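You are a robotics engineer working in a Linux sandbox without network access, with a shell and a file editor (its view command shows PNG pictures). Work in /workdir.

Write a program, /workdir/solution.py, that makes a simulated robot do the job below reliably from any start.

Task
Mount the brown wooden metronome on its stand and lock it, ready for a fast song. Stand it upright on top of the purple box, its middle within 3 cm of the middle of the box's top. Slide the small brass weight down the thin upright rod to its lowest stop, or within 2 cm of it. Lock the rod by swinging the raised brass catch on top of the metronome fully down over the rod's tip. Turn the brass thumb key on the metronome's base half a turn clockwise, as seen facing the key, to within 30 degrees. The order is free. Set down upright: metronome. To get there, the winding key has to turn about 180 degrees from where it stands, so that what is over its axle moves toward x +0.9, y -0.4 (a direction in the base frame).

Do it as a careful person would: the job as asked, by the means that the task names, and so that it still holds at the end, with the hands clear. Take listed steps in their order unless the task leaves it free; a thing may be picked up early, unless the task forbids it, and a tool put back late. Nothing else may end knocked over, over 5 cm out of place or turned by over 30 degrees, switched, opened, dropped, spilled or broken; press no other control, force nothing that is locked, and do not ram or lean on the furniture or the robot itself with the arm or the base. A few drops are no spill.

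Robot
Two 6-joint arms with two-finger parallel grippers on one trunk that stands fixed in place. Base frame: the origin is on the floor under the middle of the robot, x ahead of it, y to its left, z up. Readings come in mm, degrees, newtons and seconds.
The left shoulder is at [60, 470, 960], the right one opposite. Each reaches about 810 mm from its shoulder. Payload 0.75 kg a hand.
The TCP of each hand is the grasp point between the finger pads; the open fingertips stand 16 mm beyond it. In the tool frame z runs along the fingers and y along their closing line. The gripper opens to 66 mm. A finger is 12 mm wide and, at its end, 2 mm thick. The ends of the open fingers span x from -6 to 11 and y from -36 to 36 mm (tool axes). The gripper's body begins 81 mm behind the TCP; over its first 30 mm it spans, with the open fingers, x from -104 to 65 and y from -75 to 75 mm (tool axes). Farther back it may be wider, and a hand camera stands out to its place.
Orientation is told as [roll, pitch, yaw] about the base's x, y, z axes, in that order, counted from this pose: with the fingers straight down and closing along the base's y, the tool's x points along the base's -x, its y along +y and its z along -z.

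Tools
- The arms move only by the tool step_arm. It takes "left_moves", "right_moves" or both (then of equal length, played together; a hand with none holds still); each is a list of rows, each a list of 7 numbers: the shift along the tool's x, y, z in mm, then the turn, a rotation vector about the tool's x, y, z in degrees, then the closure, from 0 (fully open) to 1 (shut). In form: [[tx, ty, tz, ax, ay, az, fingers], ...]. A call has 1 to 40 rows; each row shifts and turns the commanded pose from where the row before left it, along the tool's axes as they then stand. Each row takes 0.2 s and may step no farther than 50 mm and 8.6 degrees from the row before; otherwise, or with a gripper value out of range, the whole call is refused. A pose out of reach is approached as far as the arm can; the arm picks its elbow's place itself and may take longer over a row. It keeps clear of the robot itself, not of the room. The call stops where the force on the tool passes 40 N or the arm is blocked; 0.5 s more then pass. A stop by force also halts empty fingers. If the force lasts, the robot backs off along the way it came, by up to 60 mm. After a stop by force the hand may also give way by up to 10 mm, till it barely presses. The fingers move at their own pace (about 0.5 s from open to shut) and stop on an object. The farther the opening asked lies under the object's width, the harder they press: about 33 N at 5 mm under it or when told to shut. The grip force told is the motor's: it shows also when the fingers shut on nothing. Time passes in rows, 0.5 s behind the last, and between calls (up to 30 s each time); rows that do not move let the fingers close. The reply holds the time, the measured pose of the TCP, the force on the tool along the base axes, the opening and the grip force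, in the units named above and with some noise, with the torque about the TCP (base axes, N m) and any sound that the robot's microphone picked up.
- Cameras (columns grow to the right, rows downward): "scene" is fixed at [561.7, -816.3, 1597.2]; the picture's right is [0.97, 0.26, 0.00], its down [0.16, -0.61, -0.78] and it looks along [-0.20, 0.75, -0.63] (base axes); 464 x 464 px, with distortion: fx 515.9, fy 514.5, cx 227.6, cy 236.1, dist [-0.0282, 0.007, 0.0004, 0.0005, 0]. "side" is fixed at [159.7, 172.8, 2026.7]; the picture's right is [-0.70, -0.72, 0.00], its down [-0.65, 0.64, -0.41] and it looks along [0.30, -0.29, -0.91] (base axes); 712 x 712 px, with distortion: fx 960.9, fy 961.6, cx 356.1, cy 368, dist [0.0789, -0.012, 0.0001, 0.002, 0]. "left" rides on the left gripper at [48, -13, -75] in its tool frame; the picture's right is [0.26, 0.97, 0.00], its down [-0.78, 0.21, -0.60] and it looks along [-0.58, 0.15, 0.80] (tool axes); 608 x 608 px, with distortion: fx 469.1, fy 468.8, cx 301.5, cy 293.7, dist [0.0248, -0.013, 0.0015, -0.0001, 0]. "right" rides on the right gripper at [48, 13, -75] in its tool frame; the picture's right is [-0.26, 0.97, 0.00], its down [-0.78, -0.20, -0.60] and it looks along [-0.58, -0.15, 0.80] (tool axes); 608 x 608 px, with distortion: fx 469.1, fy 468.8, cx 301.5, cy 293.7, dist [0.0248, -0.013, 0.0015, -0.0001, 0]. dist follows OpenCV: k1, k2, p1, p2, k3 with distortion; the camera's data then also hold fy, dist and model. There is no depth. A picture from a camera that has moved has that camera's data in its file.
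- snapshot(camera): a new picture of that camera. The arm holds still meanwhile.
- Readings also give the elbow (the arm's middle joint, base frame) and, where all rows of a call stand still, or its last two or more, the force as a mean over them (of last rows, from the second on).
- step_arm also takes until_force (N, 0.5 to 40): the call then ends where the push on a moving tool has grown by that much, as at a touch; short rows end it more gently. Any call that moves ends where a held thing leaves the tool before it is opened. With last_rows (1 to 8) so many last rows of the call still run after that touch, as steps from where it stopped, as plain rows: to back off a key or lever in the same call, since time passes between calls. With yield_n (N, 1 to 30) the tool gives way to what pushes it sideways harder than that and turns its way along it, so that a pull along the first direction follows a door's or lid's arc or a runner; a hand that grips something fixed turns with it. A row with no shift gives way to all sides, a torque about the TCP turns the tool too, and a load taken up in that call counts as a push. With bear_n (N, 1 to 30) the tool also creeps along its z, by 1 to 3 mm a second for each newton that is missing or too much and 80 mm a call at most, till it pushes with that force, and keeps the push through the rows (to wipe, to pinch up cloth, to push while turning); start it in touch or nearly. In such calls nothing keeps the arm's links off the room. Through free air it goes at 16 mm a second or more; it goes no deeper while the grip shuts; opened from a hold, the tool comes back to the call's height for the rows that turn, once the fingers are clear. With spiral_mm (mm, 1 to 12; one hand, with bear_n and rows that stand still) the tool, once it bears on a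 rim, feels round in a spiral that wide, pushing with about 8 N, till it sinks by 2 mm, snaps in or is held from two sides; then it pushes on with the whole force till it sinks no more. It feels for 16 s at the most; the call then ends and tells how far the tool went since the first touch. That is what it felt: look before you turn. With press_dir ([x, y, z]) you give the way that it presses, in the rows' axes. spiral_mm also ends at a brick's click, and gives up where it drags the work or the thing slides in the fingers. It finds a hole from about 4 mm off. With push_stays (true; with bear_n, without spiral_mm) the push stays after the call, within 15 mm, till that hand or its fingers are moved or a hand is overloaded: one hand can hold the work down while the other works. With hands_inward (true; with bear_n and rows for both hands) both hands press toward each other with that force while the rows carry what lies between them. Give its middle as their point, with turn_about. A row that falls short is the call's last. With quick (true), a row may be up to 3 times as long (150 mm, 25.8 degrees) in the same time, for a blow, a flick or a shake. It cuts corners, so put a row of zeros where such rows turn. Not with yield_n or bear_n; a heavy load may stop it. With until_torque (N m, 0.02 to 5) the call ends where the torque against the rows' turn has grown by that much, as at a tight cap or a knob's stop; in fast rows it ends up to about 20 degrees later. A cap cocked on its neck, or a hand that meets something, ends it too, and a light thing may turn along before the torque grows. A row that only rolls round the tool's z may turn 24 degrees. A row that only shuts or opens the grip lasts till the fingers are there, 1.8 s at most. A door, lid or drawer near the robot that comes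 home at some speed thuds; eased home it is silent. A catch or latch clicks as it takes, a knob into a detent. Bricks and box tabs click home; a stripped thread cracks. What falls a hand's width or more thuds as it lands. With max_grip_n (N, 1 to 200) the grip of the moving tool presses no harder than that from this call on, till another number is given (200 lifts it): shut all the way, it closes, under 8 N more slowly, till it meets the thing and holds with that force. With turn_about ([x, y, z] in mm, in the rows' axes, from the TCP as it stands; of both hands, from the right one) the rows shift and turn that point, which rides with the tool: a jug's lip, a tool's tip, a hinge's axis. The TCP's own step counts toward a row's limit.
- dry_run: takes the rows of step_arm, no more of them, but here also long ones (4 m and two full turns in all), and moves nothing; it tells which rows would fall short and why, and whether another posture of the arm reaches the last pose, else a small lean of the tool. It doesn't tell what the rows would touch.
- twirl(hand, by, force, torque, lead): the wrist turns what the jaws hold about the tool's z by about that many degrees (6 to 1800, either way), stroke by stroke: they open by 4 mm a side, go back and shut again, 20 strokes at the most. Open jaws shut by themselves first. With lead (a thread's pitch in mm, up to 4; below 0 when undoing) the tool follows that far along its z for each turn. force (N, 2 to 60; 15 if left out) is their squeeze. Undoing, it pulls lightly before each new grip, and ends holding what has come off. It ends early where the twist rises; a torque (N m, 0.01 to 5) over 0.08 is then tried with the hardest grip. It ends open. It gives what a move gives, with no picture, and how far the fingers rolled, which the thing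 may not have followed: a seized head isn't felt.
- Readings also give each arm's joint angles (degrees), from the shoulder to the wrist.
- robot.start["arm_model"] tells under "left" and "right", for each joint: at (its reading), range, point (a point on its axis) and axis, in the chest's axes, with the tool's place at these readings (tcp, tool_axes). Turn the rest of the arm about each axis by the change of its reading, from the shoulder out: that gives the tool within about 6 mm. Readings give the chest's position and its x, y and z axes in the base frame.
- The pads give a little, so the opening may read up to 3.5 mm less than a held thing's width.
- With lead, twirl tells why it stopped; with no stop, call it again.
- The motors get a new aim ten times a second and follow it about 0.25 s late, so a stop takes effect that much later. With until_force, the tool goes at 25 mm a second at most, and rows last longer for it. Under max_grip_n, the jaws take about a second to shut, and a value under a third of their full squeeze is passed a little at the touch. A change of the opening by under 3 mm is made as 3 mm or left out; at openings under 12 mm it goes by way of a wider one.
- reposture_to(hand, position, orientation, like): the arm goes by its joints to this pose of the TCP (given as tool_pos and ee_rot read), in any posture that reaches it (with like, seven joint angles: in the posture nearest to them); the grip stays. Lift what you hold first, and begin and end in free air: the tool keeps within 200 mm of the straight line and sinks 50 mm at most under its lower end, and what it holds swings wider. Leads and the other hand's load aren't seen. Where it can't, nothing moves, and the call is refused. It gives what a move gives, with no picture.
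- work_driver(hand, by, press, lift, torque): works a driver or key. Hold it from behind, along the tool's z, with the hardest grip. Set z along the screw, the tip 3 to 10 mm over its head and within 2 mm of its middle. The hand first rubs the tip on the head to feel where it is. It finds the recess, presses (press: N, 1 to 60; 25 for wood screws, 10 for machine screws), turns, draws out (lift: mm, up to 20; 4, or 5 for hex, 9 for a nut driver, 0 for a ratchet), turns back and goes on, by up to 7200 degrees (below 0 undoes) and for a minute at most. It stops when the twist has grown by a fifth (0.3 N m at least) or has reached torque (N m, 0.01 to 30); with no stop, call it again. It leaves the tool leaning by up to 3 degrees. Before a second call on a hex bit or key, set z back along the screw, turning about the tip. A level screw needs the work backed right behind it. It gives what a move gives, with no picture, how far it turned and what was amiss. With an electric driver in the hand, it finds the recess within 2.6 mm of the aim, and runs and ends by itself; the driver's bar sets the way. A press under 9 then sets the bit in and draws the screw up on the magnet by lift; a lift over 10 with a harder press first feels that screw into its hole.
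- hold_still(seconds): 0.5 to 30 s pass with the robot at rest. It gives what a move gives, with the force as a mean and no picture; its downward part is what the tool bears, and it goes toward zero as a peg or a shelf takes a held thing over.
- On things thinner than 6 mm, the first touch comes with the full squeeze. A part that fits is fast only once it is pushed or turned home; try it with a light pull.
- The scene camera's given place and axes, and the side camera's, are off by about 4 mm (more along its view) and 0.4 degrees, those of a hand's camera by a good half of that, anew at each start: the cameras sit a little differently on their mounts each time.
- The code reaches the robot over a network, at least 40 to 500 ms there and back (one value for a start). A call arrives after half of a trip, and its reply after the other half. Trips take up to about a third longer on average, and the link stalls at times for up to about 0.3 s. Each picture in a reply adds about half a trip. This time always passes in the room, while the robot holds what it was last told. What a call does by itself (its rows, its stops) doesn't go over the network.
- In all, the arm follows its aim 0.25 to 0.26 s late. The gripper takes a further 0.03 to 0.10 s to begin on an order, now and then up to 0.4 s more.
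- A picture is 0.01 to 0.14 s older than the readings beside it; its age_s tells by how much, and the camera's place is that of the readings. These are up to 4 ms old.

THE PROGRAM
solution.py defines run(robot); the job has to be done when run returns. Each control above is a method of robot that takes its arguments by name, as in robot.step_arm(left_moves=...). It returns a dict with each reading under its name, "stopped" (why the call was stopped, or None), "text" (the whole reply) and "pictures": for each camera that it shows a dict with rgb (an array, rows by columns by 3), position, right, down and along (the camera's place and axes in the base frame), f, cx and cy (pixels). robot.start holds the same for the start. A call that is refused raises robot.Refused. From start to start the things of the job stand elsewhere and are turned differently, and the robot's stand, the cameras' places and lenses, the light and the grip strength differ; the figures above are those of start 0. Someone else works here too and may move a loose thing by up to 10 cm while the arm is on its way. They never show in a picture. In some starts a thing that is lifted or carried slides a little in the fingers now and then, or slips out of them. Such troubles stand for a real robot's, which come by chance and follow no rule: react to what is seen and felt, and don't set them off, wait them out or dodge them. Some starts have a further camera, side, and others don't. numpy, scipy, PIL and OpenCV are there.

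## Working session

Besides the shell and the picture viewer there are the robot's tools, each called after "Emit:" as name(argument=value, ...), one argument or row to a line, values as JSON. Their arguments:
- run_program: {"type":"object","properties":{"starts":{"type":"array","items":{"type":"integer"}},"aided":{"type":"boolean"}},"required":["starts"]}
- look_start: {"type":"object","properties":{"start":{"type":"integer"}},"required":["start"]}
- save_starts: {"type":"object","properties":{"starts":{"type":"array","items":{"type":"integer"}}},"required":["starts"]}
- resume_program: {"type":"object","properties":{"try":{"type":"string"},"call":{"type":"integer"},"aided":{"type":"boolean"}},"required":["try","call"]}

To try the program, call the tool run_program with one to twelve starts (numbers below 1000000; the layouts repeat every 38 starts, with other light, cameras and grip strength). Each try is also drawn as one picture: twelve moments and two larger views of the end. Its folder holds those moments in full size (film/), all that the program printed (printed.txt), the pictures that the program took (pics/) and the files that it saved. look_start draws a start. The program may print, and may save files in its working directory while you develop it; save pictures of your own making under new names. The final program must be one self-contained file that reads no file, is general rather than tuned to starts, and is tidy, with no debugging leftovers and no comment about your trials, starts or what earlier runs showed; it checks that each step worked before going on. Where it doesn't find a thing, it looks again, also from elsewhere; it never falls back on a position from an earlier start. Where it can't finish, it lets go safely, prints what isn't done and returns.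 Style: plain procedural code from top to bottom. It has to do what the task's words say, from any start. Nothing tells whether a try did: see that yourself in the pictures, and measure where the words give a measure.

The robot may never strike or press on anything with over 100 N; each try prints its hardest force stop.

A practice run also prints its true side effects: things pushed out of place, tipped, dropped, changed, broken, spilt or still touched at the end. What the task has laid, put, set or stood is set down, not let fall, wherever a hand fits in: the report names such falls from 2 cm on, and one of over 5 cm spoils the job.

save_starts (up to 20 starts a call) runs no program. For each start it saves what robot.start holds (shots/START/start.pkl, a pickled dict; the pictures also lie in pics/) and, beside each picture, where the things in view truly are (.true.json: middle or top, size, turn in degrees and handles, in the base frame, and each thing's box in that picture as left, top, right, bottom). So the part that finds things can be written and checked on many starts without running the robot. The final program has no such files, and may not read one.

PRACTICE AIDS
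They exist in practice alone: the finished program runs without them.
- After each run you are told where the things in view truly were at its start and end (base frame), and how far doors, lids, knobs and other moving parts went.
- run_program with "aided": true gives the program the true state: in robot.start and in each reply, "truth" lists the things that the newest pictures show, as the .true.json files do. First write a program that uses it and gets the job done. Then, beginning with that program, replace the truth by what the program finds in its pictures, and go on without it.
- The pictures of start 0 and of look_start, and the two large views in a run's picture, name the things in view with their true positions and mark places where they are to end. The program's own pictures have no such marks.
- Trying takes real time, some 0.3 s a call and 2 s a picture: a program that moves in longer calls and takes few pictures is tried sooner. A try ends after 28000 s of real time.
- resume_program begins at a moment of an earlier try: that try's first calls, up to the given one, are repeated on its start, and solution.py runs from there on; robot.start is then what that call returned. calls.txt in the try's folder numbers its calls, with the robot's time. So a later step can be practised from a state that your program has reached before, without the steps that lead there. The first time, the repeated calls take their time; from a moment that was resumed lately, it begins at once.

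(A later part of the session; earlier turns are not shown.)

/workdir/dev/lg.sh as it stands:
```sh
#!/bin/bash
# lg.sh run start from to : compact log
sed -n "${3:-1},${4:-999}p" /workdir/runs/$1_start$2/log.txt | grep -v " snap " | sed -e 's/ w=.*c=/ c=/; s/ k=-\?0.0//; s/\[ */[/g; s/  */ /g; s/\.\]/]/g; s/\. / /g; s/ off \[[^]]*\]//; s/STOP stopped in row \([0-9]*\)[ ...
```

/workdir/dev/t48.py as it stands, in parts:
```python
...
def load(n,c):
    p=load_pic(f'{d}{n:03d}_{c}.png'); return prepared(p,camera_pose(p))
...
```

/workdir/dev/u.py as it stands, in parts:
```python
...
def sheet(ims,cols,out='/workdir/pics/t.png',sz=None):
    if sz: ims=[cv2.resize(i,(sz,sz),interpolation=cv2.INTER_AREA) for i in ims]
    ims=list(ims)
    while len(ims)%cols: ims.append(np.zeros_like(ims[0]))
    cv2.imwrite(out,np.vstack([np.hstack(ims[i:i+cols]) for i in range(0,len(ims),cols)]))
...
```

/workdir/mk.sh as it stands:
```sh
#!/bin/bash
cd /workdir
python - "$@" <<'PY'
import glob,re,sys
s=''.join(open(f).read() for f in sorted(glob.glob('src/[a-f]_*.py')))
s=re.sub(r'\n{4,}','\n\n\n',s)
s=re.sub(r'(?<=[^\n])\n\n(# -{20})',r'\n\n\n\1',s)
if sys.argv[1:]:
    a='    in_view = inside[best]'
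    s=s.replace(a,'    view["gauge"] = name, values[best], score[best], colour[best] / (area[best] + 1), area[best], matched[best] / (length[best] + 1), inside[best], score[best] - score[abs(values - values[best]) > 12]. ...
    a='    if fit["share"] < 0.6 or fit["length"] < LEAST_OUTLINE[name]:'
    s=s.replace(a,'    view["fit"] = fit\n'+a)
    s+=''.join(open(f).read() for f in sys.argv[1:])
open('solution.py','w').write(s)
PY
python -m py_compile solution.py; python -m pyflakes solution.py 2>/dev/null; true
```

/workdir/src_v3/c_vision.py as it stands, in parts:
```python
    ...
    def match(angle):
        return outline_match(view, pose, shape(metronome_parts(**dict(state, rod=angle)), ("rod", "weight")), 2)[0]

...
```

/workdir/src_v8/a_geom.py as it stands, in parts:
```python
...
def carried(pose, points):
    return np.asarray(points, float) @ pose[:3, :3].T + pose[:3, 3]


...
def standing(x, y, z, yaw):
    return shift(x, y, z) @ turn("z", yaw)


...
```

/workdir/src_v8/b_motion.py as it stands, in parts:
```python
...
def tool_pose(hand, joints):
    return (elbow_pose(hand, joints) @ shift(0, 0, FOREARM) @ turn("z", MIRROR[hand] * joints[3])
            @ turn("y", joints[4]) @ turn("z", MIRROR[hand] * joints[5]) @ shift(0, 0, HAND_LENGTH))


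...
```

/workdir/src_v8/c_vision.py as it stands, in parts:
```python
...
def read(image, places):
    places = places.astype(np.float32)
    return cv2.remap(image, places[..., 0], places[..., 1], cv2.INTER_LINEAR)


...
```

```bash
cd /workdir && cat src/e_*.py src/f_*.py
```

```text
# ---------------------------------------------------------------- finding the things

WORK_AREA = [(x, y) for x in (330, 550) for y in (-220, 0, 220)]
BOX_AREA = [(x, y) for x in (420, 660) for y in (-280, -60, 160, 380)]
CASE_PARTS = "base", "tower", "scale", "key", "catch"
LEAST_SCORE = {"metronome": 0.6, "box": 0.45}
DRAWN_BACK = np.array([0.0, -50, 120, 0, 105, 0])


def new_job(robot):
    job = {"robot": robot, "mean": np.zeros(len(FIRST_SPREAD)), "spread": FIRST_SPREAD.copy(), "arms": {},
           "parts": {"weight": 153.0, "catch": 80.0, "key": 0.0}, "key goal": None, "inspected": False, "failures": [],
           "box doubted": False, "rod leans": False, "lean": np.eye(4),
           "cameras": [name for name in ("scene", "side") if name in robot.start["pictures"]]}
    for hand in HANDS:
        picture, pose = robot.start["pictures"][hand], read_pose(hand, robot.start)
        arm = {"robot": robot, "hand": hand, "aim": pose, "aim_known": False, "closure": 0.0, "loaded": False,
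               "clicks": 0, "side": np.zeros(6), "trail": np.zeros((2, 6)), "offsets": job["mean"][SLOTS[hand]],
               "told mount": inv(pose) @ camera_pose(picture)}
        take_reading(arm, robot.start)
        arm["camera"] = fit_mount(picture, arm["told mount"])
        job["arms"][hand] = arm
    return job


def surroundings(job, hand):
    return obstacles_for(hand, metronome_pose(job), place_of(job, "box"))


def park(job, hand):
    """Draw an arm back, out of the other's way and of the cameras' view."""
    arm = job["arms"][hand]
    return abs(joints_of(arm) - DRAWN_BACK).max() < 8 or travel(arm, DRAWN_BACK, surroundings(job, hand))


def fixed_views(job):
    """New pictures from the fixed cameras, with the arms left out."""
    views = []
    for name in job["cameras"]:
        picture = job["robot"].snapshot(camera=name)["pictures"][name]
        views.append(prepared(picture, camera_pose(picture)))
        for arm in job["arms"].values():
            ignore_arm(views[-1], arm)
    return views


def poses_near(pose, shifts, yaws=(0,)):
    return [pose @ standing(x, y, 0, yaw) for x in shifts for y in shifts for yaw in yaws]


def find_box(views, metronome, last, places, slop=0.2):
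    """The box's likeliest pose, leaving out what the metronome covers.

    A half-hidden box fits in several ways, so its last pose is kept unless another is clearly better.
    """
    model, views = shape(box_parts()), [dict(view, free=view["free"].copy(), maps={}) for view in views]
    for view in views if metronome is not None else ():
        ignore(view, metronome, metronome_parts().values(), 3)
    rough = search_table(views, model, purple, TABLE_Z, places, range(0, 180, 15), 150, slop)
    found = best_upright(views, model, purple, poses_near(rough["pose"], (0, -14, 14, -28, 28), (0, 90)), slop)
    kept = best_upright(views, model, purple, poses_near(last, (0, -7, 7)), slop)
    return dict(kept, kept=True) if kept["score"] > max(0.1, found["score"] - 0.15) else found


def find_both(job, views, slop, leans=()):
    """The likeliest poses of the metronome, on the table, on the box or fallen over, and of the box."""
    model, yaws, last = shape(metronome_parts(**job["parts"]), CASE_PARTS), range(0, 360, 15), place_of(job, "box")
    box = find_box(views, None, last, BOX_AREA, slop)
    metronome = search_table(views, model, wooden, TABLE_Z, WORK_AREA + BOX_AREA, yaws, 150, slop)
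    raised = search_table(views, model, wooden, TABLE_Z + BOX_SIZE[2], [box["pose"][:2, 3]], yaws, 70, slop)
    if raised["score"] > metronome["score"] - 0.05 and level_distance(raised["pose"], box["pose"]) < 90:
        metronome = raised
    metronome["lean"], upright = np.eye(4), metronome["score"]
    for lean in leans if upright < 0.7 else ():
        model = shape(leaning(lean, metronome_parts(**job["parts"])), CASE_PARTS)
        fallen = search_table(views, model, wooden, TABLE_Z, WORK_AREA + BOX_AREA, yaws, 150, 4)
        if fallen["score"] > max(metronome["score"], upright + 0.1):
            metronome = dict(fallen, lean=lean)
    if is_raised(metronome["pose"]) and level_distance(metronome["pose"], last) < 45:
        box = dict(metronome, pose=last, kept=True)
    else:
        box = find_box(views, metronome["pose"] @ metronome["lean"], last, BOX_AREA, slop)
    return {"metronome": metronome, "box": box}


def compare(job, views, metronome):
    """Check the believed places in each fixed camera's picture; tells whether the box is there, moved or unseen."""
    model, box = shape(metronome_parts(**job["parts"]), CASE_PARTS), place_of(job, "box")
    fits = [find_box([view], metronome, shift(*job["mean"][SLOTS[camera]], 0) @ box, [box[:2, 3]])
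            for camera, view in zip(job["cameras"], views)]
    best = max(fits, key=lambda fit: fit["score"])
    agreed = [fit["score"] for camera, fit in zip(job["cameras"], fits) if confirm(job, camera, "box", fit)]
    moved = best["score"] > max([0.45] + agreed) + 0.17
    if moved:
        believe(job, "box", best["pose"], 30, 6)
    for camera, view, fit in zip(job["cameras"], views, fits):
        if moved:
            confirm(job, camera, "box", fit)
        confirm(job, camera, "metronome", search_table([view], model, wooden, metronome[2, 3], [metronome[:2, 3]],
                                                       yaw_of(metronome) + np.array([-6, 0, 6]), 45))
    return "moved" if moved else "there" if agreed else "unseen"


def overlook(arm, azimuth):
    """Raise the hand to where its camera overlooks the table along this azimuth."""
    pose = shift(290, -270 * MIRROR[arm["hand"]], 1290) @ aimed(azimuth, 70)
    return travel(arm, postures(arm["hand"], pose)[0], [])


def survey(job):
    """Find both things with the fixed cameras; failing that, look from the hands as well."""
    for hand in HANDS:
        park(job, hand)
    fixed = fixed_views(job)
    fits = find_both(job, fixed, 0.2, [lying_pose(up) for up in UP_WHEN_LYING if job["failures"]])
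    found = {name: fit for name, fit in fits.items() if fit["score"] > LEAST_SCORE[name]}
    for azimuth, hand in itertools.product((25, 65), HANDS):
        arm = job["arms"][hand]
        if len(found) < 2 and overlook(arm, azimuth * MIRROR[hand]):
            fits = find_both(job, [hand_view(arm)], 2)
            found = {**{name: fit for name, fit in fits.items() if fit["score"] > 0.66}, **found}
            travel(arm, DRAWN_BACK, [])
    if len(found) < 2:
        print("Not found:", ", ".join(name for name in LEAST_SCORE if name not in found))
        return False
    for name, fit in found.items():
        if fit.get("kept"):
            doubt(job, name, 4, 3)
        else:
            believe(job, name, fit["pose"], 30, 6)
    job["lean"] = found["metronome"]["lean"]
    if not has_fallen(job):
        compare(job, fixed, place_of(job, "metronome"))
    return True


def inspect_box(job, arm):
    """Place the box by a hand's picture from above; tells whether that picture shows it well."""
    box, seen = place_of(job, "box"), False
    if overlook(arm, math.degrees(math.atan2(box[1, 3] + 270 * MIRROR[arm["hand"]], box[0, 3] - 290))):
        view, parts = hand_view(arm), metronome_parts(**job["parts"])
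        sight(job, arm, view, "metronome", shape(parts))
        ignore(view, place_of(job, "metronome"), parts.values(), 5)
        fit = find_box([view], None, box, [box[:2, 3]], 2)
        if fit["score"] > 0.7:
            believe(job, "box", fit["pose"], 30, 6)
            seen = sight(job, arm, view, "box", shape(box_parts())) is not None
    return travel(arm, DRAWN_BACK, []) and seen


def find_box_anew(job, first):
    """Survey again, and if that leaves the box's place vague, look from this hand and then from the other."""
    if not survey(job):
        return False
    for hand in sorted(HANDS, key=lambda hand: hand != first):
        if not is_vague(job, "box") or inspect_box(job, job["arms"][hand]):
            break
    return True


# ---------------------------------------------------------------- steps

def look(job, arm, *names):
    """The metronome's pose in a new picture from the hand; None unless the named parts can be read too."""
    view, parts = hand_view(arm), job["parts"]
    met = sight(job, arm, view, "metronome", shape(leaning(job["lean"], metronome_parts(**parts))))
    if met is not None and has_fallen(job):
        met = met @ job["lean"]
        job["lean"] = inv(place_of(job, "metronome")) @ met
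    for name in names if met is not None else ():
        value = gauge(view, met, parts, name)
        if value is None:
            return None
        parts[name] += wrap(value - parts[name], 180) if name == "key" else value - parts[name]
    return met


def approach(job, step, far=(), near=()):
    """Look from the step's far place, then from its near one until two looks agree; returns the metronome's pose."""
    arm, way = job["arms"][step["hand"]], step["way"]
    if not all(park(job, hand) for hand in HANDS if hand != step["hand"]):
        return None
    if not travel(arm, step["joints"], surroundings(job, step["hand"])):
        return None
    met = look(job, arm, *far)
    stops = way[:2]
    for _ in range(3):
        if met is None or not glide(arm, [met @ pose for pose in stops], 15):
            return None
        expected = inv(pose_of(arm)) @ metronome_pose(job)
        met, stops = look(job, arm, *near), way[1:2]
        if met is not None and agree(expected, inv(pose_of(arm)) @ met):
            return met
    return None


def agree(a, b):
    middle = shift(0, 0, 150)
    change = step_between(a @ middle, b @ middle)
    return norm(change[:3]) < 6 and norm(change[3:]) < 3


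def withdraw(job, arm, stops):
    """Draw the hand back through these poses and open it."""
    doubt(job, "metronome", 3, 2)
    return glide(arm, stops, 10, free=False) and set_gap(arm, 66)


def catch_is_down(job):
    return job["parts"]["catch"] < 10


def weight_is_down(job):
    return job["parts"]["weight"] < WEIGHT_LOWEST + 9


def key_is_turned(job):
    return job["key goal"] is not None and job["parts"]["key"] > job["key goal"] - 16


def is_mounted(job):
    metronome = place_of(job, "metronome")
    return is_raised(metronome) and level_distance(metronome, place_of(job, "box")) < 20


def close_catch(job, step):
    arm, way = job["arms"][step["hand"]], step["way"]
    met = approach(job, step, near=["catch"])
    if met is None:
        return False
    if not catch_is_down(job):
        clicks = arm["clicks"]
        if set_gap(arm, 5) and glide(arm, [met @ way[2]]) and settle(arm, met @ way[3]):
            press(arm, [met @ pose for pose in way[4:]], 4)
        above = shift(0, 0, (met @ way[2] - pose_of(arm))[2, 3] - 25) @ pose_of(arm)
        if not withdraw(job, arm, [above, met @ shift(0, 0, -25) @ way[2], met @ way[1]]):
            return False
        job["parts"]["catch"] = 0.0 if arm["clicks"] > clicks else 27.0
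        met = look(job, arm) if catch_is_down(job) else look(job, arm, "catch")
        job["rod leans"] = met is not None and 14 < job["parts"]["catch"] < 38
    return met is not None and glide(arm, [met @ way[0]], 15) and catch_is_down(job)


def centre_rod(job, step):
    """Pinch the rod upright, since the catch stops on the tip of a rod that leans."""
    arm, way = job["arms"][step["hand"]], step["way"]
    met = approach(job, step)
    if met is None:
        return False
    if set_gap(arm, 14) and settle(arm, met @ way[2], 0.8) and glide(arm, [met @ way[3]], 6) and set_gap(arm, 0):
        job["rod leans"] = False
    return set_gap(arm, 20) and withdraw(job, arm, [met @ pose for pose in way[2::-1]]) and not job["rod leans"]


def lower_weight(job, step):
    """Push the weight down unless it is there already; this also inspects the catch."""
    arm, way = job["arms"][step["hand"]], step["way"]
    met = approach(job, step, far=["weight"], near=["catch"])
    if met is None:
        return False
    if weight_is_down(job) or not catch_is_down(job):
        job["inspected"] = True
        return glide(arm, [met @ way[0]], 15)
    if set_gap(arm, 12) and settle(arm, met @ way[2]) and glide(arm, [met @ way[3]], 6):
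        press(arm, [met @ way[4]], 6)
    above = shift(0, 0, 12) @ pose_of(arm)
    if not withdraw(job, arm, [above, met @ shift(0, -50, 12) @ inv(met) @ above, met @ way[0]]):
        return False
    job["inspected"] = look(job, arm, "weight", "catch") is not None
    return job["inspected"] and weight_is_down(job)


def turn_key(job, step):
    arm, parts = job["arms"][step["hand"]], job["parts"]
    met = approach(job, step, near=["key"])
    if met is None:
        return False
    if job["key goal"] is None:
        job["key goal"] = parts["key"] + 180
    start = angle = parts["key"]
    job["inspected"] = False
    if set_gap(arm, 22) and settle(arm, met @ key_pose(-100, start)) and press(arm, [met @ key_pose(-71, start)], 6) \
            and set_gap(arm, 0) and 2 < arm["gap"] < 9:
        joints, roll = joints_of(arm), np.eye(6)[5] * MIRROR[step["hand"]]
        follow(arm, [joints + a * roll for a in np.linspace(0, job["key goal"] - start, 29)[1:]], False, 2)
        angle = start + (joints_of(arm) - joints) @ roll
    parts["key"] = angle
    if not set_gap(arm, 22) or not withdraw(job, arm, [met @ key_pose(-165, angle)]):
        return False
    return look(job, arm, "key") is not None and key_is_turned(job)


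# ---------------------------------------------------------------- carrying
# A grip holds the tool's pose in the metronome's frame as it was taken, and how far that has slid down since.

def holds(arm):
    return arm["gap"] > 25


def held_at(grip):
    return shift(0, 0, grip["slide"]) @ grip["taken"]


def hanging(arm, grip):
    return pose_of(arm) @ inv(held_at(grip))


def slide_mark(arm, taken):
    """A measure that grows as the tower slides down: by the opening on its tapered sides, else by its top's edge."""
    if abs(taken[0, 1]) > 0.7:
        return -arm["gap"] / TOWER_TAPER
    view, x = hand_view(arm), math.copysign(14.6, taken[0, 3] - 100 * taken[0, 2])
    rim = np.linspace((x, -8, 220.3), (x, 33, 220.3), 8)
    for slide in range(50, -8, -1):
        pose = pose_of(arm) @ inv(taken) @ shift(0, 0, -slide)
        if np.median(nearest_edges(view, pose, np.stack([rim[:-1], rim[1:]], 1), 5)[2]) > 0.92:
            return slide
    return None


def grasp(arm, met, way):
    return settle(arm, met @ way[2]) and press(arm, [met @ way[3]], 8) and set_gap(arm, 0) and 40 < arm["gap"] < 60


def still_held(arm, grip):
    """Tells whether the metronome is in the fingers, and notes how far it has slid."""
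    mark = slide_mark(arm, grip["taken"]) if holds(arm) else None
    if mark is not None and grip["mark"] is not None:
        grip["slide"] = max(0, mark - grip["mark"])
    return holds(arm)


def rise(arm, grip, pose):
    """Lift the held metronome until it hangs about as high as this pose."""
    for extra in (0, 6, 12):
        if (pose - hanging(arm, grip))[2, 3] < 6:
            return True
        lifted = glide(arm, [shift(0, 0, extra) @ pose @ held_at(grip)], 8, free=False, tries=2)
        if not still_held(arm, grip) or not lifted or grip["slide"] > grip["allowed"]:
            return False
    return (pose - hanging(arm, grip))[2, 3] < 10


def set_down(arm, grip, place):
    """Lower the held metronome past the height at which it should stand; tells whether something bears it."""
    pose, depth = place @ held_at(grip), 8
    for _ in range(9):
        before = pose_of(arm)
        unhindered = press(arm, [shift(0, 0, -depth) @ pose], 5)
        height = (pose_of(arm) - pose)[2, 3]
        if not holds(arm) or height < -12:
            return False
        if unhindered and depth > 8 and (before - pose_of(arm))[2, 3] < 2.5:
            break
        depth += 8 * unhindered
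    if height > 45:
        return False
    arm["loaded"] = False
    press(arm, [shift(0, 0, -2) @ pose_of(arm)], 6)
    return True


def bring(job, arm, grip, goal):
    """Carry the metronome to above a place, checking the grip after lifting, before the box and at the end."""
    here = hanging(arm, grip)
    if level_distance(here, goal) < 6 and abs(wrap(yaw_of(here) - yaw_of(goal))) < 10:
        return True
    way = carry_way(here, goal, place_of(job, "box"))
    first = way[0].copy()
    first[2, 3] = min(first[2, 3], max(here[2, 3], TABLE_Z) + HALF_WAY_UP)
    low = len(list(itertools.takewhile(lambda pose: pose[2, 3] <= TABLE_Z + HALF_WAY_UP, way)))
    if not rise(arm, grip, first):
        return False
    for leg in filter(None, (way[1:low], way[low:])):
        moved = glide(arm, [pose @ held_at(grip) for pose in leg], 25, 5, tries=2)
        if not still_held(arm, grip) or not moved or grip["slide"] > grip["allowed"]:
            return False
    return True


def deliver(job, arm, grip, goal):
    """Bring the metronome to above a place, look where it and the box now are, and make up for the difference."""
    for looked in (False, True):
        box = place_of(job, "box")
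        if is_raised(goal):
            goal = standing(*box[:2, 3], goal[2, 3], yaw_of(goal))
        elif room_between(goal, box) < 8:
            return None
        if not bring(job, arm, grip, goal):
            return None
        if not looked:
            here = hanging(arm, grip)
            believe_held(job, arm, held_at(grip), here[2, 3])
            compare(job, fixed_views(job), here)
    return goal


def footing(metronome, box, start):
    """Where the hanging metronome would stand if it were lowered; None over the edge of the box."""
    if level_distance(metronome, start) < 12:
        return start
    if room_between(metronome, box) > 12:
        return standing(*metronome[:2, 3], TABLE_Z, yaw_of(metronome))
    if level_distance(metronome, box) < 22:
        return standing(*metronome[:2, 3], TABLE_Z + BOX_SIZE[2], yaw_of(metronome))
    return None


def convey(job, arm, start, goal):
    """Take the gripped metronome to its goal, or after trouble to the first safe place; tells whether it stands."""
    grip = {"taken": inv(start) @ pose_of(arm), "slide": 0, "allowed": 10}
    grip["mark"] = slide_mark(arm, grip["taken"])
    for aim in (goal, goal, start, goal, start):
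        place = deliver(job, arm, grip, aim)
        if place is None:
            place = footing(hanging(arm, grip), place_of(job, "box"), start)
        if holds(arm) and place is not None and set_down(arm, grip, place):
            believe_held(job, arm, held_at(grip), place[2, 3])
            return True
        if not holds(arm):
            print("The metronome slipped from the hand.")
            return False
        grip["allowed"] = math.inf
    here = hanging(arm, grip)
    set_down(arm, grip, standing(*here[:2, 3], TABLE_Z, yaw_of(here)))
    return False


def carry(job, step):
    """Take the metronome to the step's goal, unless the box first has to be looked for with the arm out of the way."""
    arm, way = job["arms"][step["hand"]], step["way"]
    met = approach(job, step)
    if met is None:
        return False
    seen = inv(pose_of(arm)) @ met
    box = compare(job, fixed_views(job), met)
    met = pose_of(arm) @ seen
    job["box doubted"] = (box == "unseen" or is_vague(job, "box")) and not job["box doubted"]
    if box == "moved" or job["box doubted"]:
        return glide(arm, [met @ way[0]], 15) and find_box_anew(job, step["hand"])
    job["inspected"], stands = False, False
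    if grasp(arm, met, way):
        arm["loaded"], trail = True, arm["trail"].copy()
        stands = convey(job, arm, met, step["goal"])
        arm["loaded"], arm["trail"] = False, trail
    place = place_of(job, "metronome") if stands else pose_of(arm) @ inv(way[3])
    if not set_gap(arm, 66) or not withdraw(job, arm, [place @ pose for pose in way[2::-1]]) or not stands:
        return False
    met = look(job, arm)
    if met is None:
        return False
    compare(job, fixed_views(job), met)
    return is_mounted(job) if is_raised(step["goal"]) else level_distance(met, step["goal"]) < 40


def stand_up(job, step):
    """Take the fallen metronome by its tower and tip it back onto its base."""
    arm, way = job["arms"][step["hand"]], step["way"]
    met = approach(job, step)
    if met is None:
        return False
    if grasp(arm, met, way):
        grip = {"taken": inv(met) @ pose_of(arm), "slide": 0}
        arm["loaded"] = True
        if glide(arm, [pose @ grip["taken"] for pose in tipping_way(met, step["goal"])], 25, 8, free=False):
            set_down(arm, grip, step["goal"])
        arm["loaded"] = False
    place = pose_of(arm) @ inv(way[3])
    if not set_gap(arm, 66) or not withdraw(job, arm, [place @ pose for pose in way[2::-1]]):
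        return False
    believe(job, "metronome", step["goal"], 30, 6)
    job["lean"] = np.eye(4)
    return survey(job) and not has_fallen(job)


STEPS = {"righting": stand_up, "rod": centre_rod, "catch": close_catch, "carry": carry, "weight": lower_weight,
         "key": turn_key}


# ---------------------------------------------------------------- the job

def left_to_do(job):
    done = {"rod": not job["rod leans"], "catch": catch_is_down(job), "carry": is_mounted(job),
            "weight": weight_is_down(job) and job["inspected"], "key": key_is_turned(job)}
    return [kind for kind in done if not done[kind]]


def run(robot):
    job = new_job(robot)
    found = survey(job)
    for _ in range(24):
        if not found or not left_to_do(job) or len(job["failures"]) > 7:
            break
        key_turn = job["parts"]["key"], job["key goal"] or job["parts"]["key"] + 180
        metronome, box = metronome_pose(job), place_of(job, "box")
        if has_fallen(job):
            print("The metronome has fallen over.")
            job["key goal"] = key_turn[1]
            steps = plan_righting(metronome, box, job["failures"])
        else:
            steps = plan(metronome, box, left_to_do(job), key_turn, job["failures"])
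            settings = [kind for kind in left_to_do(job) if kind != "carry"]
            if not steps and settings:
                steps = plan(metronome, box, settings, key_turn, job["failures"])
        if not steps:
            print("Neither arm can reach what is left to do.")
            break
        if not STEPS[steps[0]["kind"]](job, steps[0]):
            print("The", steps[0]["kind"], "step did not work; looking again.")
            job["failures"].append(steps[0]["name"])
            found = survey(job)
    for hand in HANDS:
        park(job, hand)
    print("Not done: " + ", ".join(left_to_do(job)) if left_to_do(job) else "Done.")
```

```bash
cd /workdir && ./mk.sh dev/dbg.py && md5sum solution.py
```

```text
6dce97f4edadbc5f03dc5e333f0d0419  solution.py
```

Emit:
run_program(
  starts=[280],
  aided=true,
)

```text
start 280: the program ran to its end; ended at 271 s after 128 calls; force stops 0; side effects: none; picture: runs/049_start280/film.png
truly, at the start (base frame, mm): metronome middle [557.0, -126.0, 993.0], turned 42.0 degrees; pedal box middle [485.0, 183.0, 912.0], turned 140.0 degrees; metronome weight middle [576.0, -147.0, 1033.0], slid to 45.0 (shut 0.0, open 90.0); metronome catch middle [568.0, -138.0, 1119.0], turned to 80.0 degrees (shut 0.0, open 80.0); winding key middle [617.0, -155.0, 910.0], turned to -0.0 degrees (shut 0.0, open 360.0); metronome pendulum middle [575.0, -146.0, 1018.0], turned to 0.0 degrees (shut -28.0, open 28.0)
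truly, at the end (base frame, mm): metronome middle [482.0, 170.0, 1057.0], turned -153.0 degrees; pedal box middle [485.0, 183.0, 912.0], turned 140.0 degrees; metronome weight middle [469.0, 194.0, 1053.0], slid to -0.0 (shut 0.0, open 90.0); metronome catch middle [470.0, 194.0, 1164.0], turned to -0.0 degrees (shut 0.0, open 80.0); winding key middle [431.0, 214.0, 975.0], turned to 178.9 degrees (shut 0.0, open 360.0); metronome pendulum middle [469.0, 193.0, 1083.0], turned to 0.4 degrees (shut -28.0, open 28.0)
truly, parts that move: metronome weight slides from 0 (shut) to 90 (open) mm: 45 at the start, -0 to 45 on the way, -0 at the end; metronome catch turns from 0 (shut) to 80 (open) degrees: 80 at the start, -0 to 80 on the way, -0 at the end; winding key turns from 0 (shut) to 360 (open) degrees: -0 at the start, -0 to 178.9 on the way, 178.9 at the end; metronome pendulum turns from -28 (shut) to 28 (open) degrees: 0 at the start, -0.4 to 0.4 on the way, 0.4 at the end
The catch step did not work; looking again.
Done.
```

```bash
cd /workdir; W=200 dev/lg.sh 049 280 1 60; ls runs/049_start280 runs/048_start280; cat runs/048_start280/calls.txt | head -45 | cut -c1-150
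```

```text
 #2 l 6r f=[5 -2 10] gap=66.0 z=1103 q=[0 -50 120 0 105 1] | M [557 -126 993] y42 t0 B [485 183] c=80.0 p=0.0 
 #4 r 6r f=[6 -2 9] gap=66.0 z=1101 q=[1 -51 120 0 105 1] | M [557 -126 993] y42 t0 B [485 183] c=80.0 p=0.0 
SURVEY 0.2 metronome 0.88 [554 -129 880] 42 box 0.93 [482 182 880] 140 up [0 0 1] | M [557 -126 993] y42 t0 B [485 183] c=80.0 p=0.0
compare #6 scB0.93k siB0.93k scM0.89 siM0.85 err [-3 0] [-2 -1] cams [-1 -4 0 1]
PLAN catch:r20@-135(0.7) | M [557 -126 993] y42 t0 B [485 183] c=80.0 p=0.0
 #7 r 24r f=[-5 -12 0] gap=66.0 z=1042 q=[70 12 103 -78 66 110] | M [557 -126 993] y42 t0 B [485 183] c=80.0 p=0.0 
sight #8 0.89/932 change [15.4 23 18.8 1.1 -3.4 1.4] at [553 -124 880 41]
 #9 r 9r f=[-8 -12 -3] gap=66.0 z=1114 q=[64 14 88 -76 62 97] | M [557 -126 993] y42 t0 B [485 183] c=80.0 p=0.0 
sight #10 0.89/749 change [0.2 -0.8 -6.6 -0.4 -0 -0.3] at [554 -122 880 42]
gauge catch 80.0 true 80.0 [80 0.73 0.77 2931 0.66 1 0.36]
 #11 r 2r f=[2 1 6] gap=66.0 z=1115 q=[64 14 88 -77 63 99] | M [557 -126 993] y42 t0 B [485 183] c=80.0 p=0.0 
sight #12 0.89/735 change [0.1 -0.3 -1.1 0 0.1 -0.2] at [554 -122 880 42]
gauge catch 80.0 true 80.0 [80 0.72 0.78 2790 0.64 1 0.3 ]
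 #13 r 2r f=[2 1 4] gap=5.5 z=1114 q=[64 14 89 -77 63 99] | M [557 -126 993] y42 t0 B [485 183] c=80.0 p=0.0 
 #14 r 7r f=[-8 -15 -8] gap=5.5 z=1176 q=[61 14 76 -71 64 84] | M [557 -126 993] y42 t0 B [485 183] c=80.0 p=0.0 
 #15 r 8r f=[-13 -14 -7] gap=5.5 z=1177 q=[53 22 63 -66 59 75] | M [557 -126 993] y42 t0 B [485 183] c=80.0 p=0.0 
 #16 r 24r f=[7 12 13] gap=5.2 z=1127 q=[49 22 75 -74 50 86] | M [564 -134 996] y42 t5 B [485 183] c=79.0 p=-0.0 
 #17 r 20r f=[7 17 1] gap=5.5 z=1108 q=[64 14 89 -77 64 99] | M [557 -126 993] y42 t0 B [485 183] c=79.5 p=-0.0 
 #18 r 2r f=[2 5 -5] gap=66.0 z=1107 q=[64 14 89 -77 64 98] | M [557 -126 993] y42 t0 B [485 183] c=79.5 p=-0.0 
sight #19 0.87/700 change [-0 -0.5 -0.8 0.1 0.2 -0.2] at [555 -122 880 42]
gauge catch 80.0 true 79.5 [80 0.74 0.8 2588 0.65 1 0.39]
 #20 r 7r f=[3 4 5] gap=66.0 z=1048 q=[72 14 101 -80 67 114] | M [557 -126 993] y42 t0 B [485 183] c=79.5 p=-0.0 
 #21 r 24r f=[7 2 8] gap=66.0 z=1106 q=[1 -49 119 -3 105 2] | M [557 -126 993] y42 t0 B [485 183] c=79.5 p=-0.0 
SURVEY 0.2 metronome 0.87 [554 -129 880] 42 box 0.93 [482 182 880] 140 up [0 0 1] | M [557 -126 993] y42 t0 B [485 183] c=79.5 p=-0.0
compare #23 scB0.93k siB0.93k scM0.89 siM0.84 err [-3 3] [-3 2] cams [-1 -8 1 -1]
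PLAN catch:r0@-90(0.7) | M [557 -126 993] y42 t0 B [485 183] c=79.5 p=-0.0
 #24 r 20r f=[3 1 8] gap=66.0 z=1003 q=[28 4 143 -22 -60 13] | M [557 -126 993] y42 t0 B [485 183] c=79.5 p=-0.0 
sight #25 0.88/1020 change [-2.3 6.3 1.2 0.1 -0.2 0.1] at [553 -122 880 42]
 #26 r 9r f=[1 -2 -10] gap=66.0 z=1088 q=[32 -2 127 -23 -39 19] | M [557 -126 993] y42 t0 B [485 183] c=79.5 p=-0.0 
sight #27 0.88/819 change [-0.9 -0.7 -1 0 0.1 -0.1] at [553 -122 880 42]
gauge catch 80.0 true 79.5 [80 0.67 0.84 1988 0.77 1 0.49]
 #28 r 2r f=[3 -1 -6] gap=6.0 z=1090 q=[32 -2 127 -23 -39 19] | M [557 -126 993] y42 t0 B [485 183] c=79.5 p=-0.0 
 #29 r 8r f=[2 -1 -10] gap=6.0 z=1164 q=[33 -4 114 -31 -23 30] | M [557 -126 993] y42 t0 B [485 183] c=79.5 p=-0.0 
 #30 r 7r f=[-10 -10 -3] gap=6.0 z=1165 q=[34 9 98 -33 -20 32] | M [557 -126 993] y42 t0 B [485 183] c=79.5 p=-0.0 
 #31 r 2r f=[15 9 -1] gap=6.0 z=1156 q=[34 9 99 -33 -20 32] | M [557 -126 993] y42 t0 B [485 183] c=79.5 p=-0.0 
 #32 r 2r f=[3 0 -6] gap=6.0 z=1165 q=[34 8 98 -34 -20 33] | M [557 -126 993] y42 t0 B [485 183] c=79.5 p=-0.0 
 #33 r 2r f=[14 10 -2] gap=6.0 z=1164 q=[34 8 98 -33 -20 32] | M [557 -126 993] y42 t0 B [485 183] c=79.5 p=-0.0 
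 #34 r 24r f=[2 2 10] gap=6.0 z=1116 q=[29 13 102 -34 -30 32] | M [557 -126 993] y42 t0 B [485 183] c=-0.0 p=-0.0 heard: click
 #35 r 18r f=[0 2 7] gap=6.0 z=1087 q=[32 -2 127 -23 -38 20] | M [557 -126 993] y42 t0 B [485 183] c=-0.0 p=-0.0 
 #36 r 2r f=[-1 1 5] gap=66.0 z=1086 q=[32 -2 128 -23 -38 20] | M [557 -126 993] y42 t0 B [485 183] c=-0.0 p=-0.0 
sight #37 0.83/796 change [0.6 -0.4 0.1 -0.2 -0 0.7] at [553 -122 880 43]
 #38 r 8r f=[2 2 8] gap=66.0 z=1002 q=[28 5 144 -22 -62 14] | M [557 -126 993] y42 t0 B [485 183] c=-0.0 p=-0.0 
PLAN carry:r40@-90->tab[420 -45]88(0.7) carry:l30@90->box[481 186]-152(0.7) weight:l30@0(1.0) key:l0@0(0.9) | M [557 -126 993] y42 t0 B [485 183] c=-0.0 p=-0.0
 #39 r 10r f=[1 2 -9] gap=66.0 z=1069 q=[31 -11 114 17 28 -24] | M [557 -126 993] y42 t0 B [485 183] c=-0.0 p=-0.0 
sight #40 0.87/1516 change [2.1 3.9 3.3 0 -0.3 0.2] at [553 -122 880 42]
 #41 r 8r f=[-12 -7 -5] gap=66.0 z=1088 q=[34 2 97 12 31 -17] | M [557 -126 993] y42 t0 B [485 183] c=-0.0 p=-0.0 
sight #42 0.82/1243 change [-2.5 -6 -1.9 -0.5 0.2 -0.9] at [552 -123 880 42]
runs/048_start280:
calls.txt
film
film.png
pics
printed.txt
solution.py

runs/049_start280:
boxes.pkl
calls.txt
film
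film.png
fit_008.jpg
fit_010.jpg
fit_012.jpg
fit_019.jpg
fit_025.jpg
fit_027.jpg
fit_037.jpg
fit_040.jpg
fit_042.jpg
fit_044.jpg
fit_064.jpg
fit_069.jpg
fit_071.jpg
fit_095.jpg
fit_099.jpg
fit_101.jpg
fit_109.jpg
fit_111.jpg
fit_113.jpg
fit_122.jpg
fit_124.jpg
fit_126.jpg
log.txt
moves.pkl
pics
printed.txt
sights.pkl
solution.py
1 1.1 s reposture_to
2 2.9 s step_arm
3 3.9 s reposture_to
4 5.7 s step_arm
5 5.7 s snapshot
6 5.8 s snapshot
7 21.5 s step_arm
8 21.6 s snapshot
9 25.1 s step_arm
10 25.1 s snapshot
11 28.1 s step_arm
12 30.1 s step_arm
13 32.3 s step_arm
14 33.2 s step_arm
15 34.2 s step_arm
16 39.6 s step_arm
17 44.2 s step_arm
18 45.4 s step_arm
19 45.5 s snapshot
20 49.0 s step_arm
21 54.4 s step_arm
22 54.5 s snapshot
23 54.7 s snapshot
24 67.4 s step_arm
25 67.5 s snapshot
26 72.4 s step_arm
27 72.5 s snapshot
28 72.6 s snapshot
29 83.5 s step_arm
30 83.6 s snapshot
31 91.5 s step_arm
32 91.5 s snapshot
33 91.6 s snapshot
34 102.2 s step_arm
35 102.3 s snapshot
36 110.4 s step_arm
37 110.5 s snapshot
38 110.6 s snapshot
39 120.9 s step_arm
40 121.0 s snapshot
41 130.6 s step_arm
42 130.7 s snapshot
43 130.9 s snapshot
44 142.2 s step_arm
45 142.2 s snapshot
```

View /workdir/runs/049_start280/film.png

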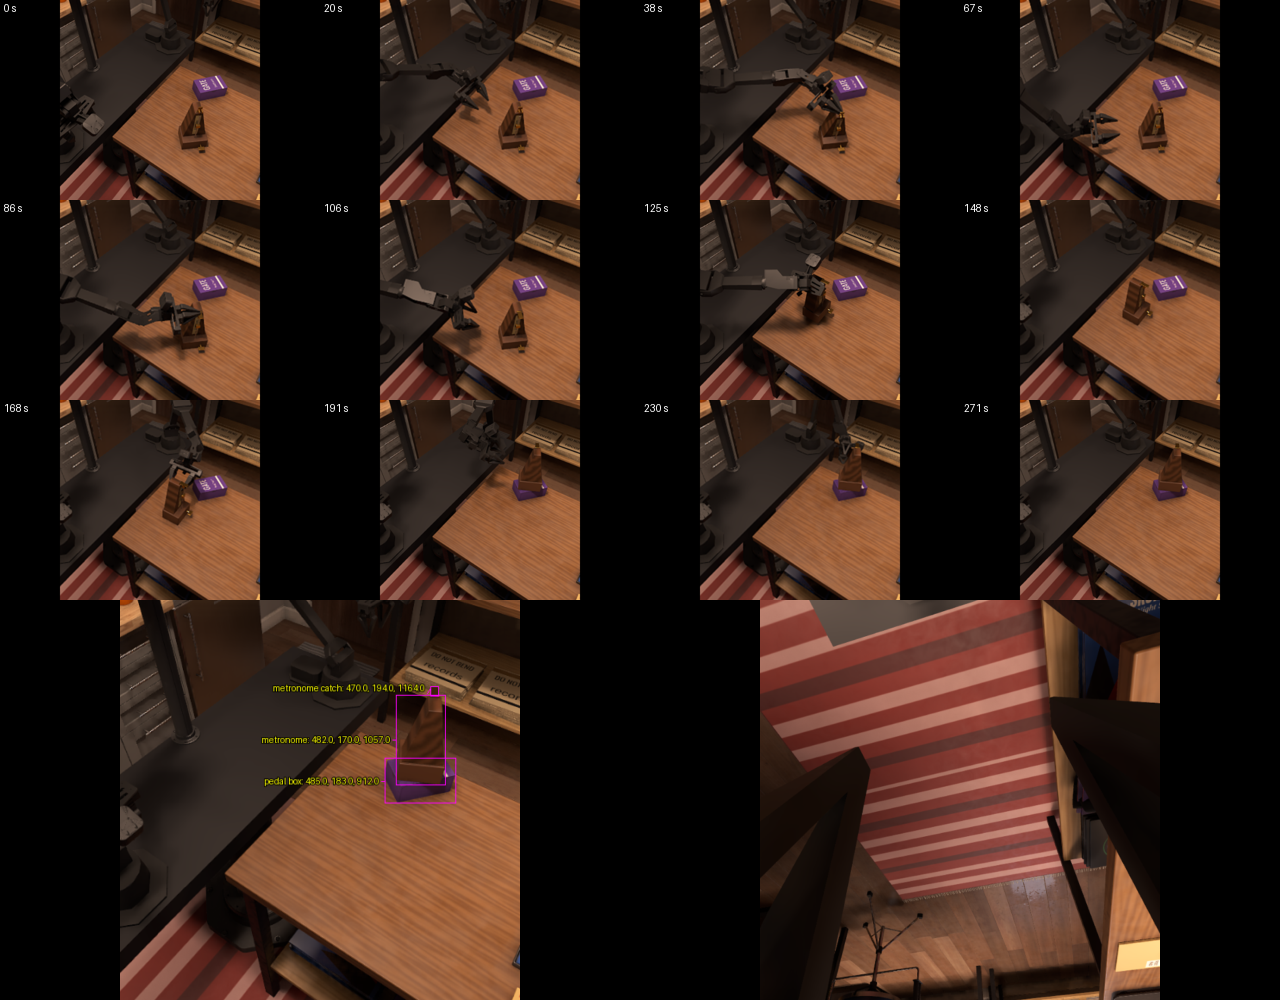

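```bash
cd /workdir && grep -n "sight" runs/049_start280/log.txt | cut -c1-170 | head -12; cd dev && cat > t53.py <<'EOF'
exec(open('u.py').read())
np.set_printoptions(suppress=True, linewidth=200, precision=1)
M=pickle.load(open('/workdir/runs/049_start280/moves.pkl','rb'))
S=pickle.load(open('/workdir/runs/049_start280/sights.pkl','rb'))
last=[m for m in M if m['hand']=='right'][-1]['offsets']
print('final offsets',last)
T=standing(557,-126,880,42)
for m in M:
    if 7<=m['n']<=36:
        for off in (m['offsets'],last):
            p=inv(T)@tool_pose('right',m['read']+off)
            print(m['n'],'tip',carried(p,(8,0,16)),end='   ')
        print(m['offsets'], m['who'][-3:])
ims=[cv2.imread(f'/workdir/runs/049_start280/fit_{n:03d}.jpg') for n in (8,10,12,19,25,27)]
sheet(ims,3,sz=500)
EOF
python t53.py
```

```text
10:sight #8 0.89/932 change [15.4 23.  18.8  1.1 -3.4  1.4] off [-1.   0.5  1.2  1.9  1.4 -1.6] at [ 553. -124.  880.   41.]
13:sight #10 0.89/749 change [ 0.2 -0.8 -6.6 -0.4 -0.  -0.3] off [-1.4 -0.3  0.9  2.8  0.5 -3.2] at [ 554. -122.  880.   42.]
17:sight #12 0.89/735 change [ 0.1 -0.3 -1.1  0.   0.1 -0.2] off [-1.4 -0.4  0.9  2.8  0.4 -3.3] at [ 554. -122.  880.   42.]
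26:sight #19 0.87/700 change [-0.  -0.5 -0.8  0.1  0.2 -0.2] off [-1.4 -0.4  1.   2.7  0.3 -3.2] at [ 555. -122.  880.   42.]
37:sight #25 0.88/1020 change [-2.3  6.3  1.2  0.1 -0.2  0.1] off [-1.5 -0.1  0.4  3.   0.7 -3.4] at [ 553. -122.  880.   42.]
40:sight #27 0.88/819 change [-0.9 -0.7 -1.   0.   0.1 -0.1] off [-1.4 -0.1  0.4  3.1  0.7 -3.5] at [ 553. -122.  880.   42.]
52:sight #37 0.83/796 change [ 0.6 -0.4  0.1 -0.2 -0.   0.7] off [-1.4 -0.2  0.4  3.2  0.8 -3.4] at [ 553. -122.  880.   43.]
57:sight #40 0.87/1516 change [ 2.1  3.9  3.3  0.  -0.3  0.2] off [-1.5 -0.3  0.8  2.8  0.5 -3.2] at [ 553. -122.  880.   42.]
60:sight #42 0.82/1243 change [-2.5 -6.  -1.9 -0.5  0.2 -0.9] off [-1.4 -0.4  0.8  3.2  0.7 -3.4] at [ 552. -123.  880.   42.]
63:sight #44 0.86/1408 change [-1.8 -3.9 -1.6 -0.5  0.2 -0.6] off [-1.4 -0.5  0.8  3.3  0.8 -3.4] at [ 552. -124.  880.   42.]
89:sight #64 0.85/1527 change [-5.5  0.1 -3.8 -0.1  0.5  1.2] off [-1.4 -0.6  0.9  3.5  0.9 -3.5] at [417. -42. 880.  89.]
97:sight #69 0.80/1331 change [-8.  -2.2 -0.1 -1.5 -0.5  0. ] off [-1.  -0.1  0.6  0.5  1.5  0.1] at [417. -44. 880.  89.]
final offsets [-1.3 -0.6  0.9  3.5  0.9 -3.5]
7 tip [-109.9  122.2  149.4]   7 tip [-120.9  106.9  140. ]   [0. 0. 0. 0. 0. 0.] ['approach', 'travel', 'follow']
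9 tip [-66.2  80.1 203.2]   9 tip [-68.2  79.2 210.3]   [-1.   0.5  1.2  1.9  1.4 -1.6] ['approach', 'glide', 'follow']
11 tip [-65.3  87.4 211.1]   11 tip [-67.5  87.  212.1]   [-1.4 -0.3  0.9  2.8  0.5 -3.2] ['approach', 'glide', 'follow']
13 tip [-65.2  86.9 210.8]   13 tip [-67.6  86.4 211.3]   [-1.4 -0.4  0.9  2.8  0.4 -3.3] ['run', 'close_catch', 'set_gap']
14 tip [-49.7  65.2 271.8]   14 tip [-52.1  65.3 271.9]   [-1.4 -0.4  0.9  2.8  0.4 -3.3] ['close_catch', 'glide', 'follow']
15 tip [  1.   13.4 273. ]   15 tip [ -1.2  14.  273.4]   [-1.4 -0.4  0.9  2.8  0.4 -3.3] ['settle', 'glide', 'follow']
16 tip [  3.6 -20.1 224.5]   16 tip [  1.5 -20.1 225.3]   [-1.4 -0.4  0.9  2.8  0.4 -3.3] ['press', 'glide', 'follow']
17 tip [-68.   85.2 203.9]   17 tip [-70.4  84.7 204.4]   [-1.4 -0.4  0.9  2.8  0.4 -3.3] ['withdraw', 'glide', 'follow']
18 tip [-68.8  85.2 203.4]   18 tip [-71.2  84.8 203.9]   [-1.4 -0.4  0.9  2.8  0.4 -3.3] ['close_catch', 'withdraw', 'set_gap']
20 tip [-108.8  126.6  144.9]   20 tip [-111.4  125.7  145.7]   [-1.4 -0.4  1.   2.7  0.3 -3.2] ['close_catch', 'glide', 'follow']
21 tip [-525.1    8.   205. ]   21 tip [-525.    11.8  205.8]   [-1.4 -0.4  1.   2.7  0.3 -3.2] ['park', 'travel', 'follow']
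24 tip [-153.7   16.2  113.1]   24 tip [-153.4   14.   113.7]   [-1.4 -0.4  1.   2.7  0.3 -3.2] ['approach', 'travel', 'follow']
26 tip [-96.9  18.5 197.2]   26 tip [-99.1  19.1 198.2]   [-1.5 -0.1  0.4  3.   0.7 -3.4] ['approach', 'glide', 'follow']
28 tip [-96.1  18.7 199.9]   28 tip [-98.6  19.3 200.4]   [-1.4 -0.1  0.4  3.1  0.7 -3.5] ['run', 'close_catch', 'set_gap']
29 tip [-71.   19.7 273.9]   29 tip [-73.6  20.6 274.2]   [-1.4 -0.1  0.4  3.1  0.7 -3.5] ['close_catch', 'glide', 'follow']
30 tip [  1.4  11.4 274.5]   30 tip [ -1.1  12.4 275.5]   [-1.4 -0.1  0.4  3.1  0.7 -3.5] ['settle', 'glide', 'follow']
31 tip [  0.2  14.  265.5]   31 tip [ -2.2  15.  266.5]   [-1.4 -0.1  0.4  3.1  0.7 -3.5] ['settle', 'glide', 'follow']
32 tip [  0.7  17.1 274.9]   32 tip [ -1.8  18.1 275.9]   [-1.4 -0.1  0.4  3.1  0.7 -3.5] ['settle', 'glide', 'follow']
33 tip [ -1.2  15.1 272.9]   33 tip [ -3.7  16.2 273.9]   [-1.4 -0.1  0.4  3.1  0.7 -3.5] ['settle', 'glide', 'follow']
34 tip [ -1.3 -17.4 226.2]   34 tip [ -3.5 -16.4 227.5]   [-1.4 -0.1  0.4  3.1  0.7 -3.5] ['press', 'glide', 'follow']
35 tip [-96.3  21.6 196.7]   35 tip [-98.8  22.3 197.1]   [-1.4 -0.1  0.4  3.1  0.7 -3.5] ['withdraw', 'glide', 'follow']
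36 tip [-96.6  21.2 195.6]   36 tip [-99.1  21.9 196.1]   [-1.4 -0.1  0.4  3.1  0.7 -3.5] ['close_catch', 'withdraw', 'set_gap']
```

```bash
cd /workdir && cat > dev/t54.py <<'EOF'
import glob,re,collections
st=collections.defaultdict(list)
for f in sorted(glob.glob('/workdir/runs/0[2-9]*/log.txt')):
    L=open(f).read().split('\n')
    idx=[i for i,l in enumerate(L) if l.startswith('PLAN')]+[len(L)]
    for a,b in zip(idx,idx[1:]):
        m=re.match(r'PLAN catch:(\w)(\d+)@(-?\d+)',L[a])
        if not m: continue
        seg=L[a:b]
        if not any('gap=5' in l or 'gap=6.' in l or 'gap=4' in l for l in seg): continue
        click=any('click' in l for l in seg)
        tilt=max([int(x) for l in seg for x in re.findall(r' t(\d+) B',l)]+[0])
        st[abs(int(m[3])),int(m[2])].append((f.split('/')[3].replace('_start',':'),click,tilt))
for k in sorted(st):
    v=st[k]; print(k,len(v),'fails',[(a,t) for a,c,t in v if not c],'tilts',[(a,t) for a,c,t in v if c and t>0])
EOF
python dev/t54.py; ls runs/049_start280/film runs/048_start280/pics | head -60; cat runs/048_start280/printed.txt | cut -c1-200
```

```text
(0, 20) 9 fails [('039:258', 1), ('039:258', 2), ('039:258', 2), ('041:258', 3)] tilts []
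(0, 30) 9 fails [('039:252', 0)] tilts []
(0, 40) 7 fails [] tilts []
(0, 50) 1 fails [] tilts []
(45, 20) 7 fails [('039:258', 2), ('039:258', 2)] tilts []
(45, 30) 11 fails [('039:258', 1), ('039:258', 2)] tilts []
(45, 40) 6 fails [] tilts []
(90, 0) 6 fails [('039:258', 2)] tilts []
(90, 40) 1 fails [] tilts []
(135, 20) 2 fails [('025:204', 6), ('049:280', 5)] tilts []
(135, 30) 1 fails [] tilts []
(135, 40) 12 fails [] tilts []
(180, 40) 6 fails [('045:145', 0), ('047:145', 0)] tilts []
runs/048_start280/pics:
000_left.json
000_left.png
000_right.json
000_right.png
000_scene.json
000_scene.png
000_side.json
000_side.png
006_scene.json
006_scene.png
007_side.json
007_side.png
010_right.json
010_right.png
012_right.json
012_right.png
025_right.json
025_right.png
029_scene.json
029_scene.png
030_side.json
030_side.png
033_right.json
033_right.png
035_scene.json
035_scene.png
036_side.json
036_side.png
039_right.json
039_right.png
042_scene.json
042_scene.png
043_side.json
043_side.png
046_right.json
046_right.png
049_scene.json
049_scene.png
050_side.json
050_side.png
053_right.json
053_right.png
056_scene.json
056_scene.png
057_side.json
057_side.png
060_right.json
060_right.png
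063_scene.json
063_scene.png
064_side.json
064_side.png
067_right.json
067_right.png
070_scene.json
070_scene.png
071_side.json
071_side.png
074_right.json
The catch step did not work; looking again.
The catch step did not work; looking again.
The catch step did not work; looking again.
The catch step did not work; looking again.
The catch step did not work; looking again.
The catch step did not work; looking again.
The catch step did not work; looking again.
solution.py:607: RuntimeWarning: invalid value encountered in divide
  seen = seen / sharers(here + normal * distance[:, None], normal, seen)
The catch step did not work; looking again.
Not done: catch, carry, weight, key
```

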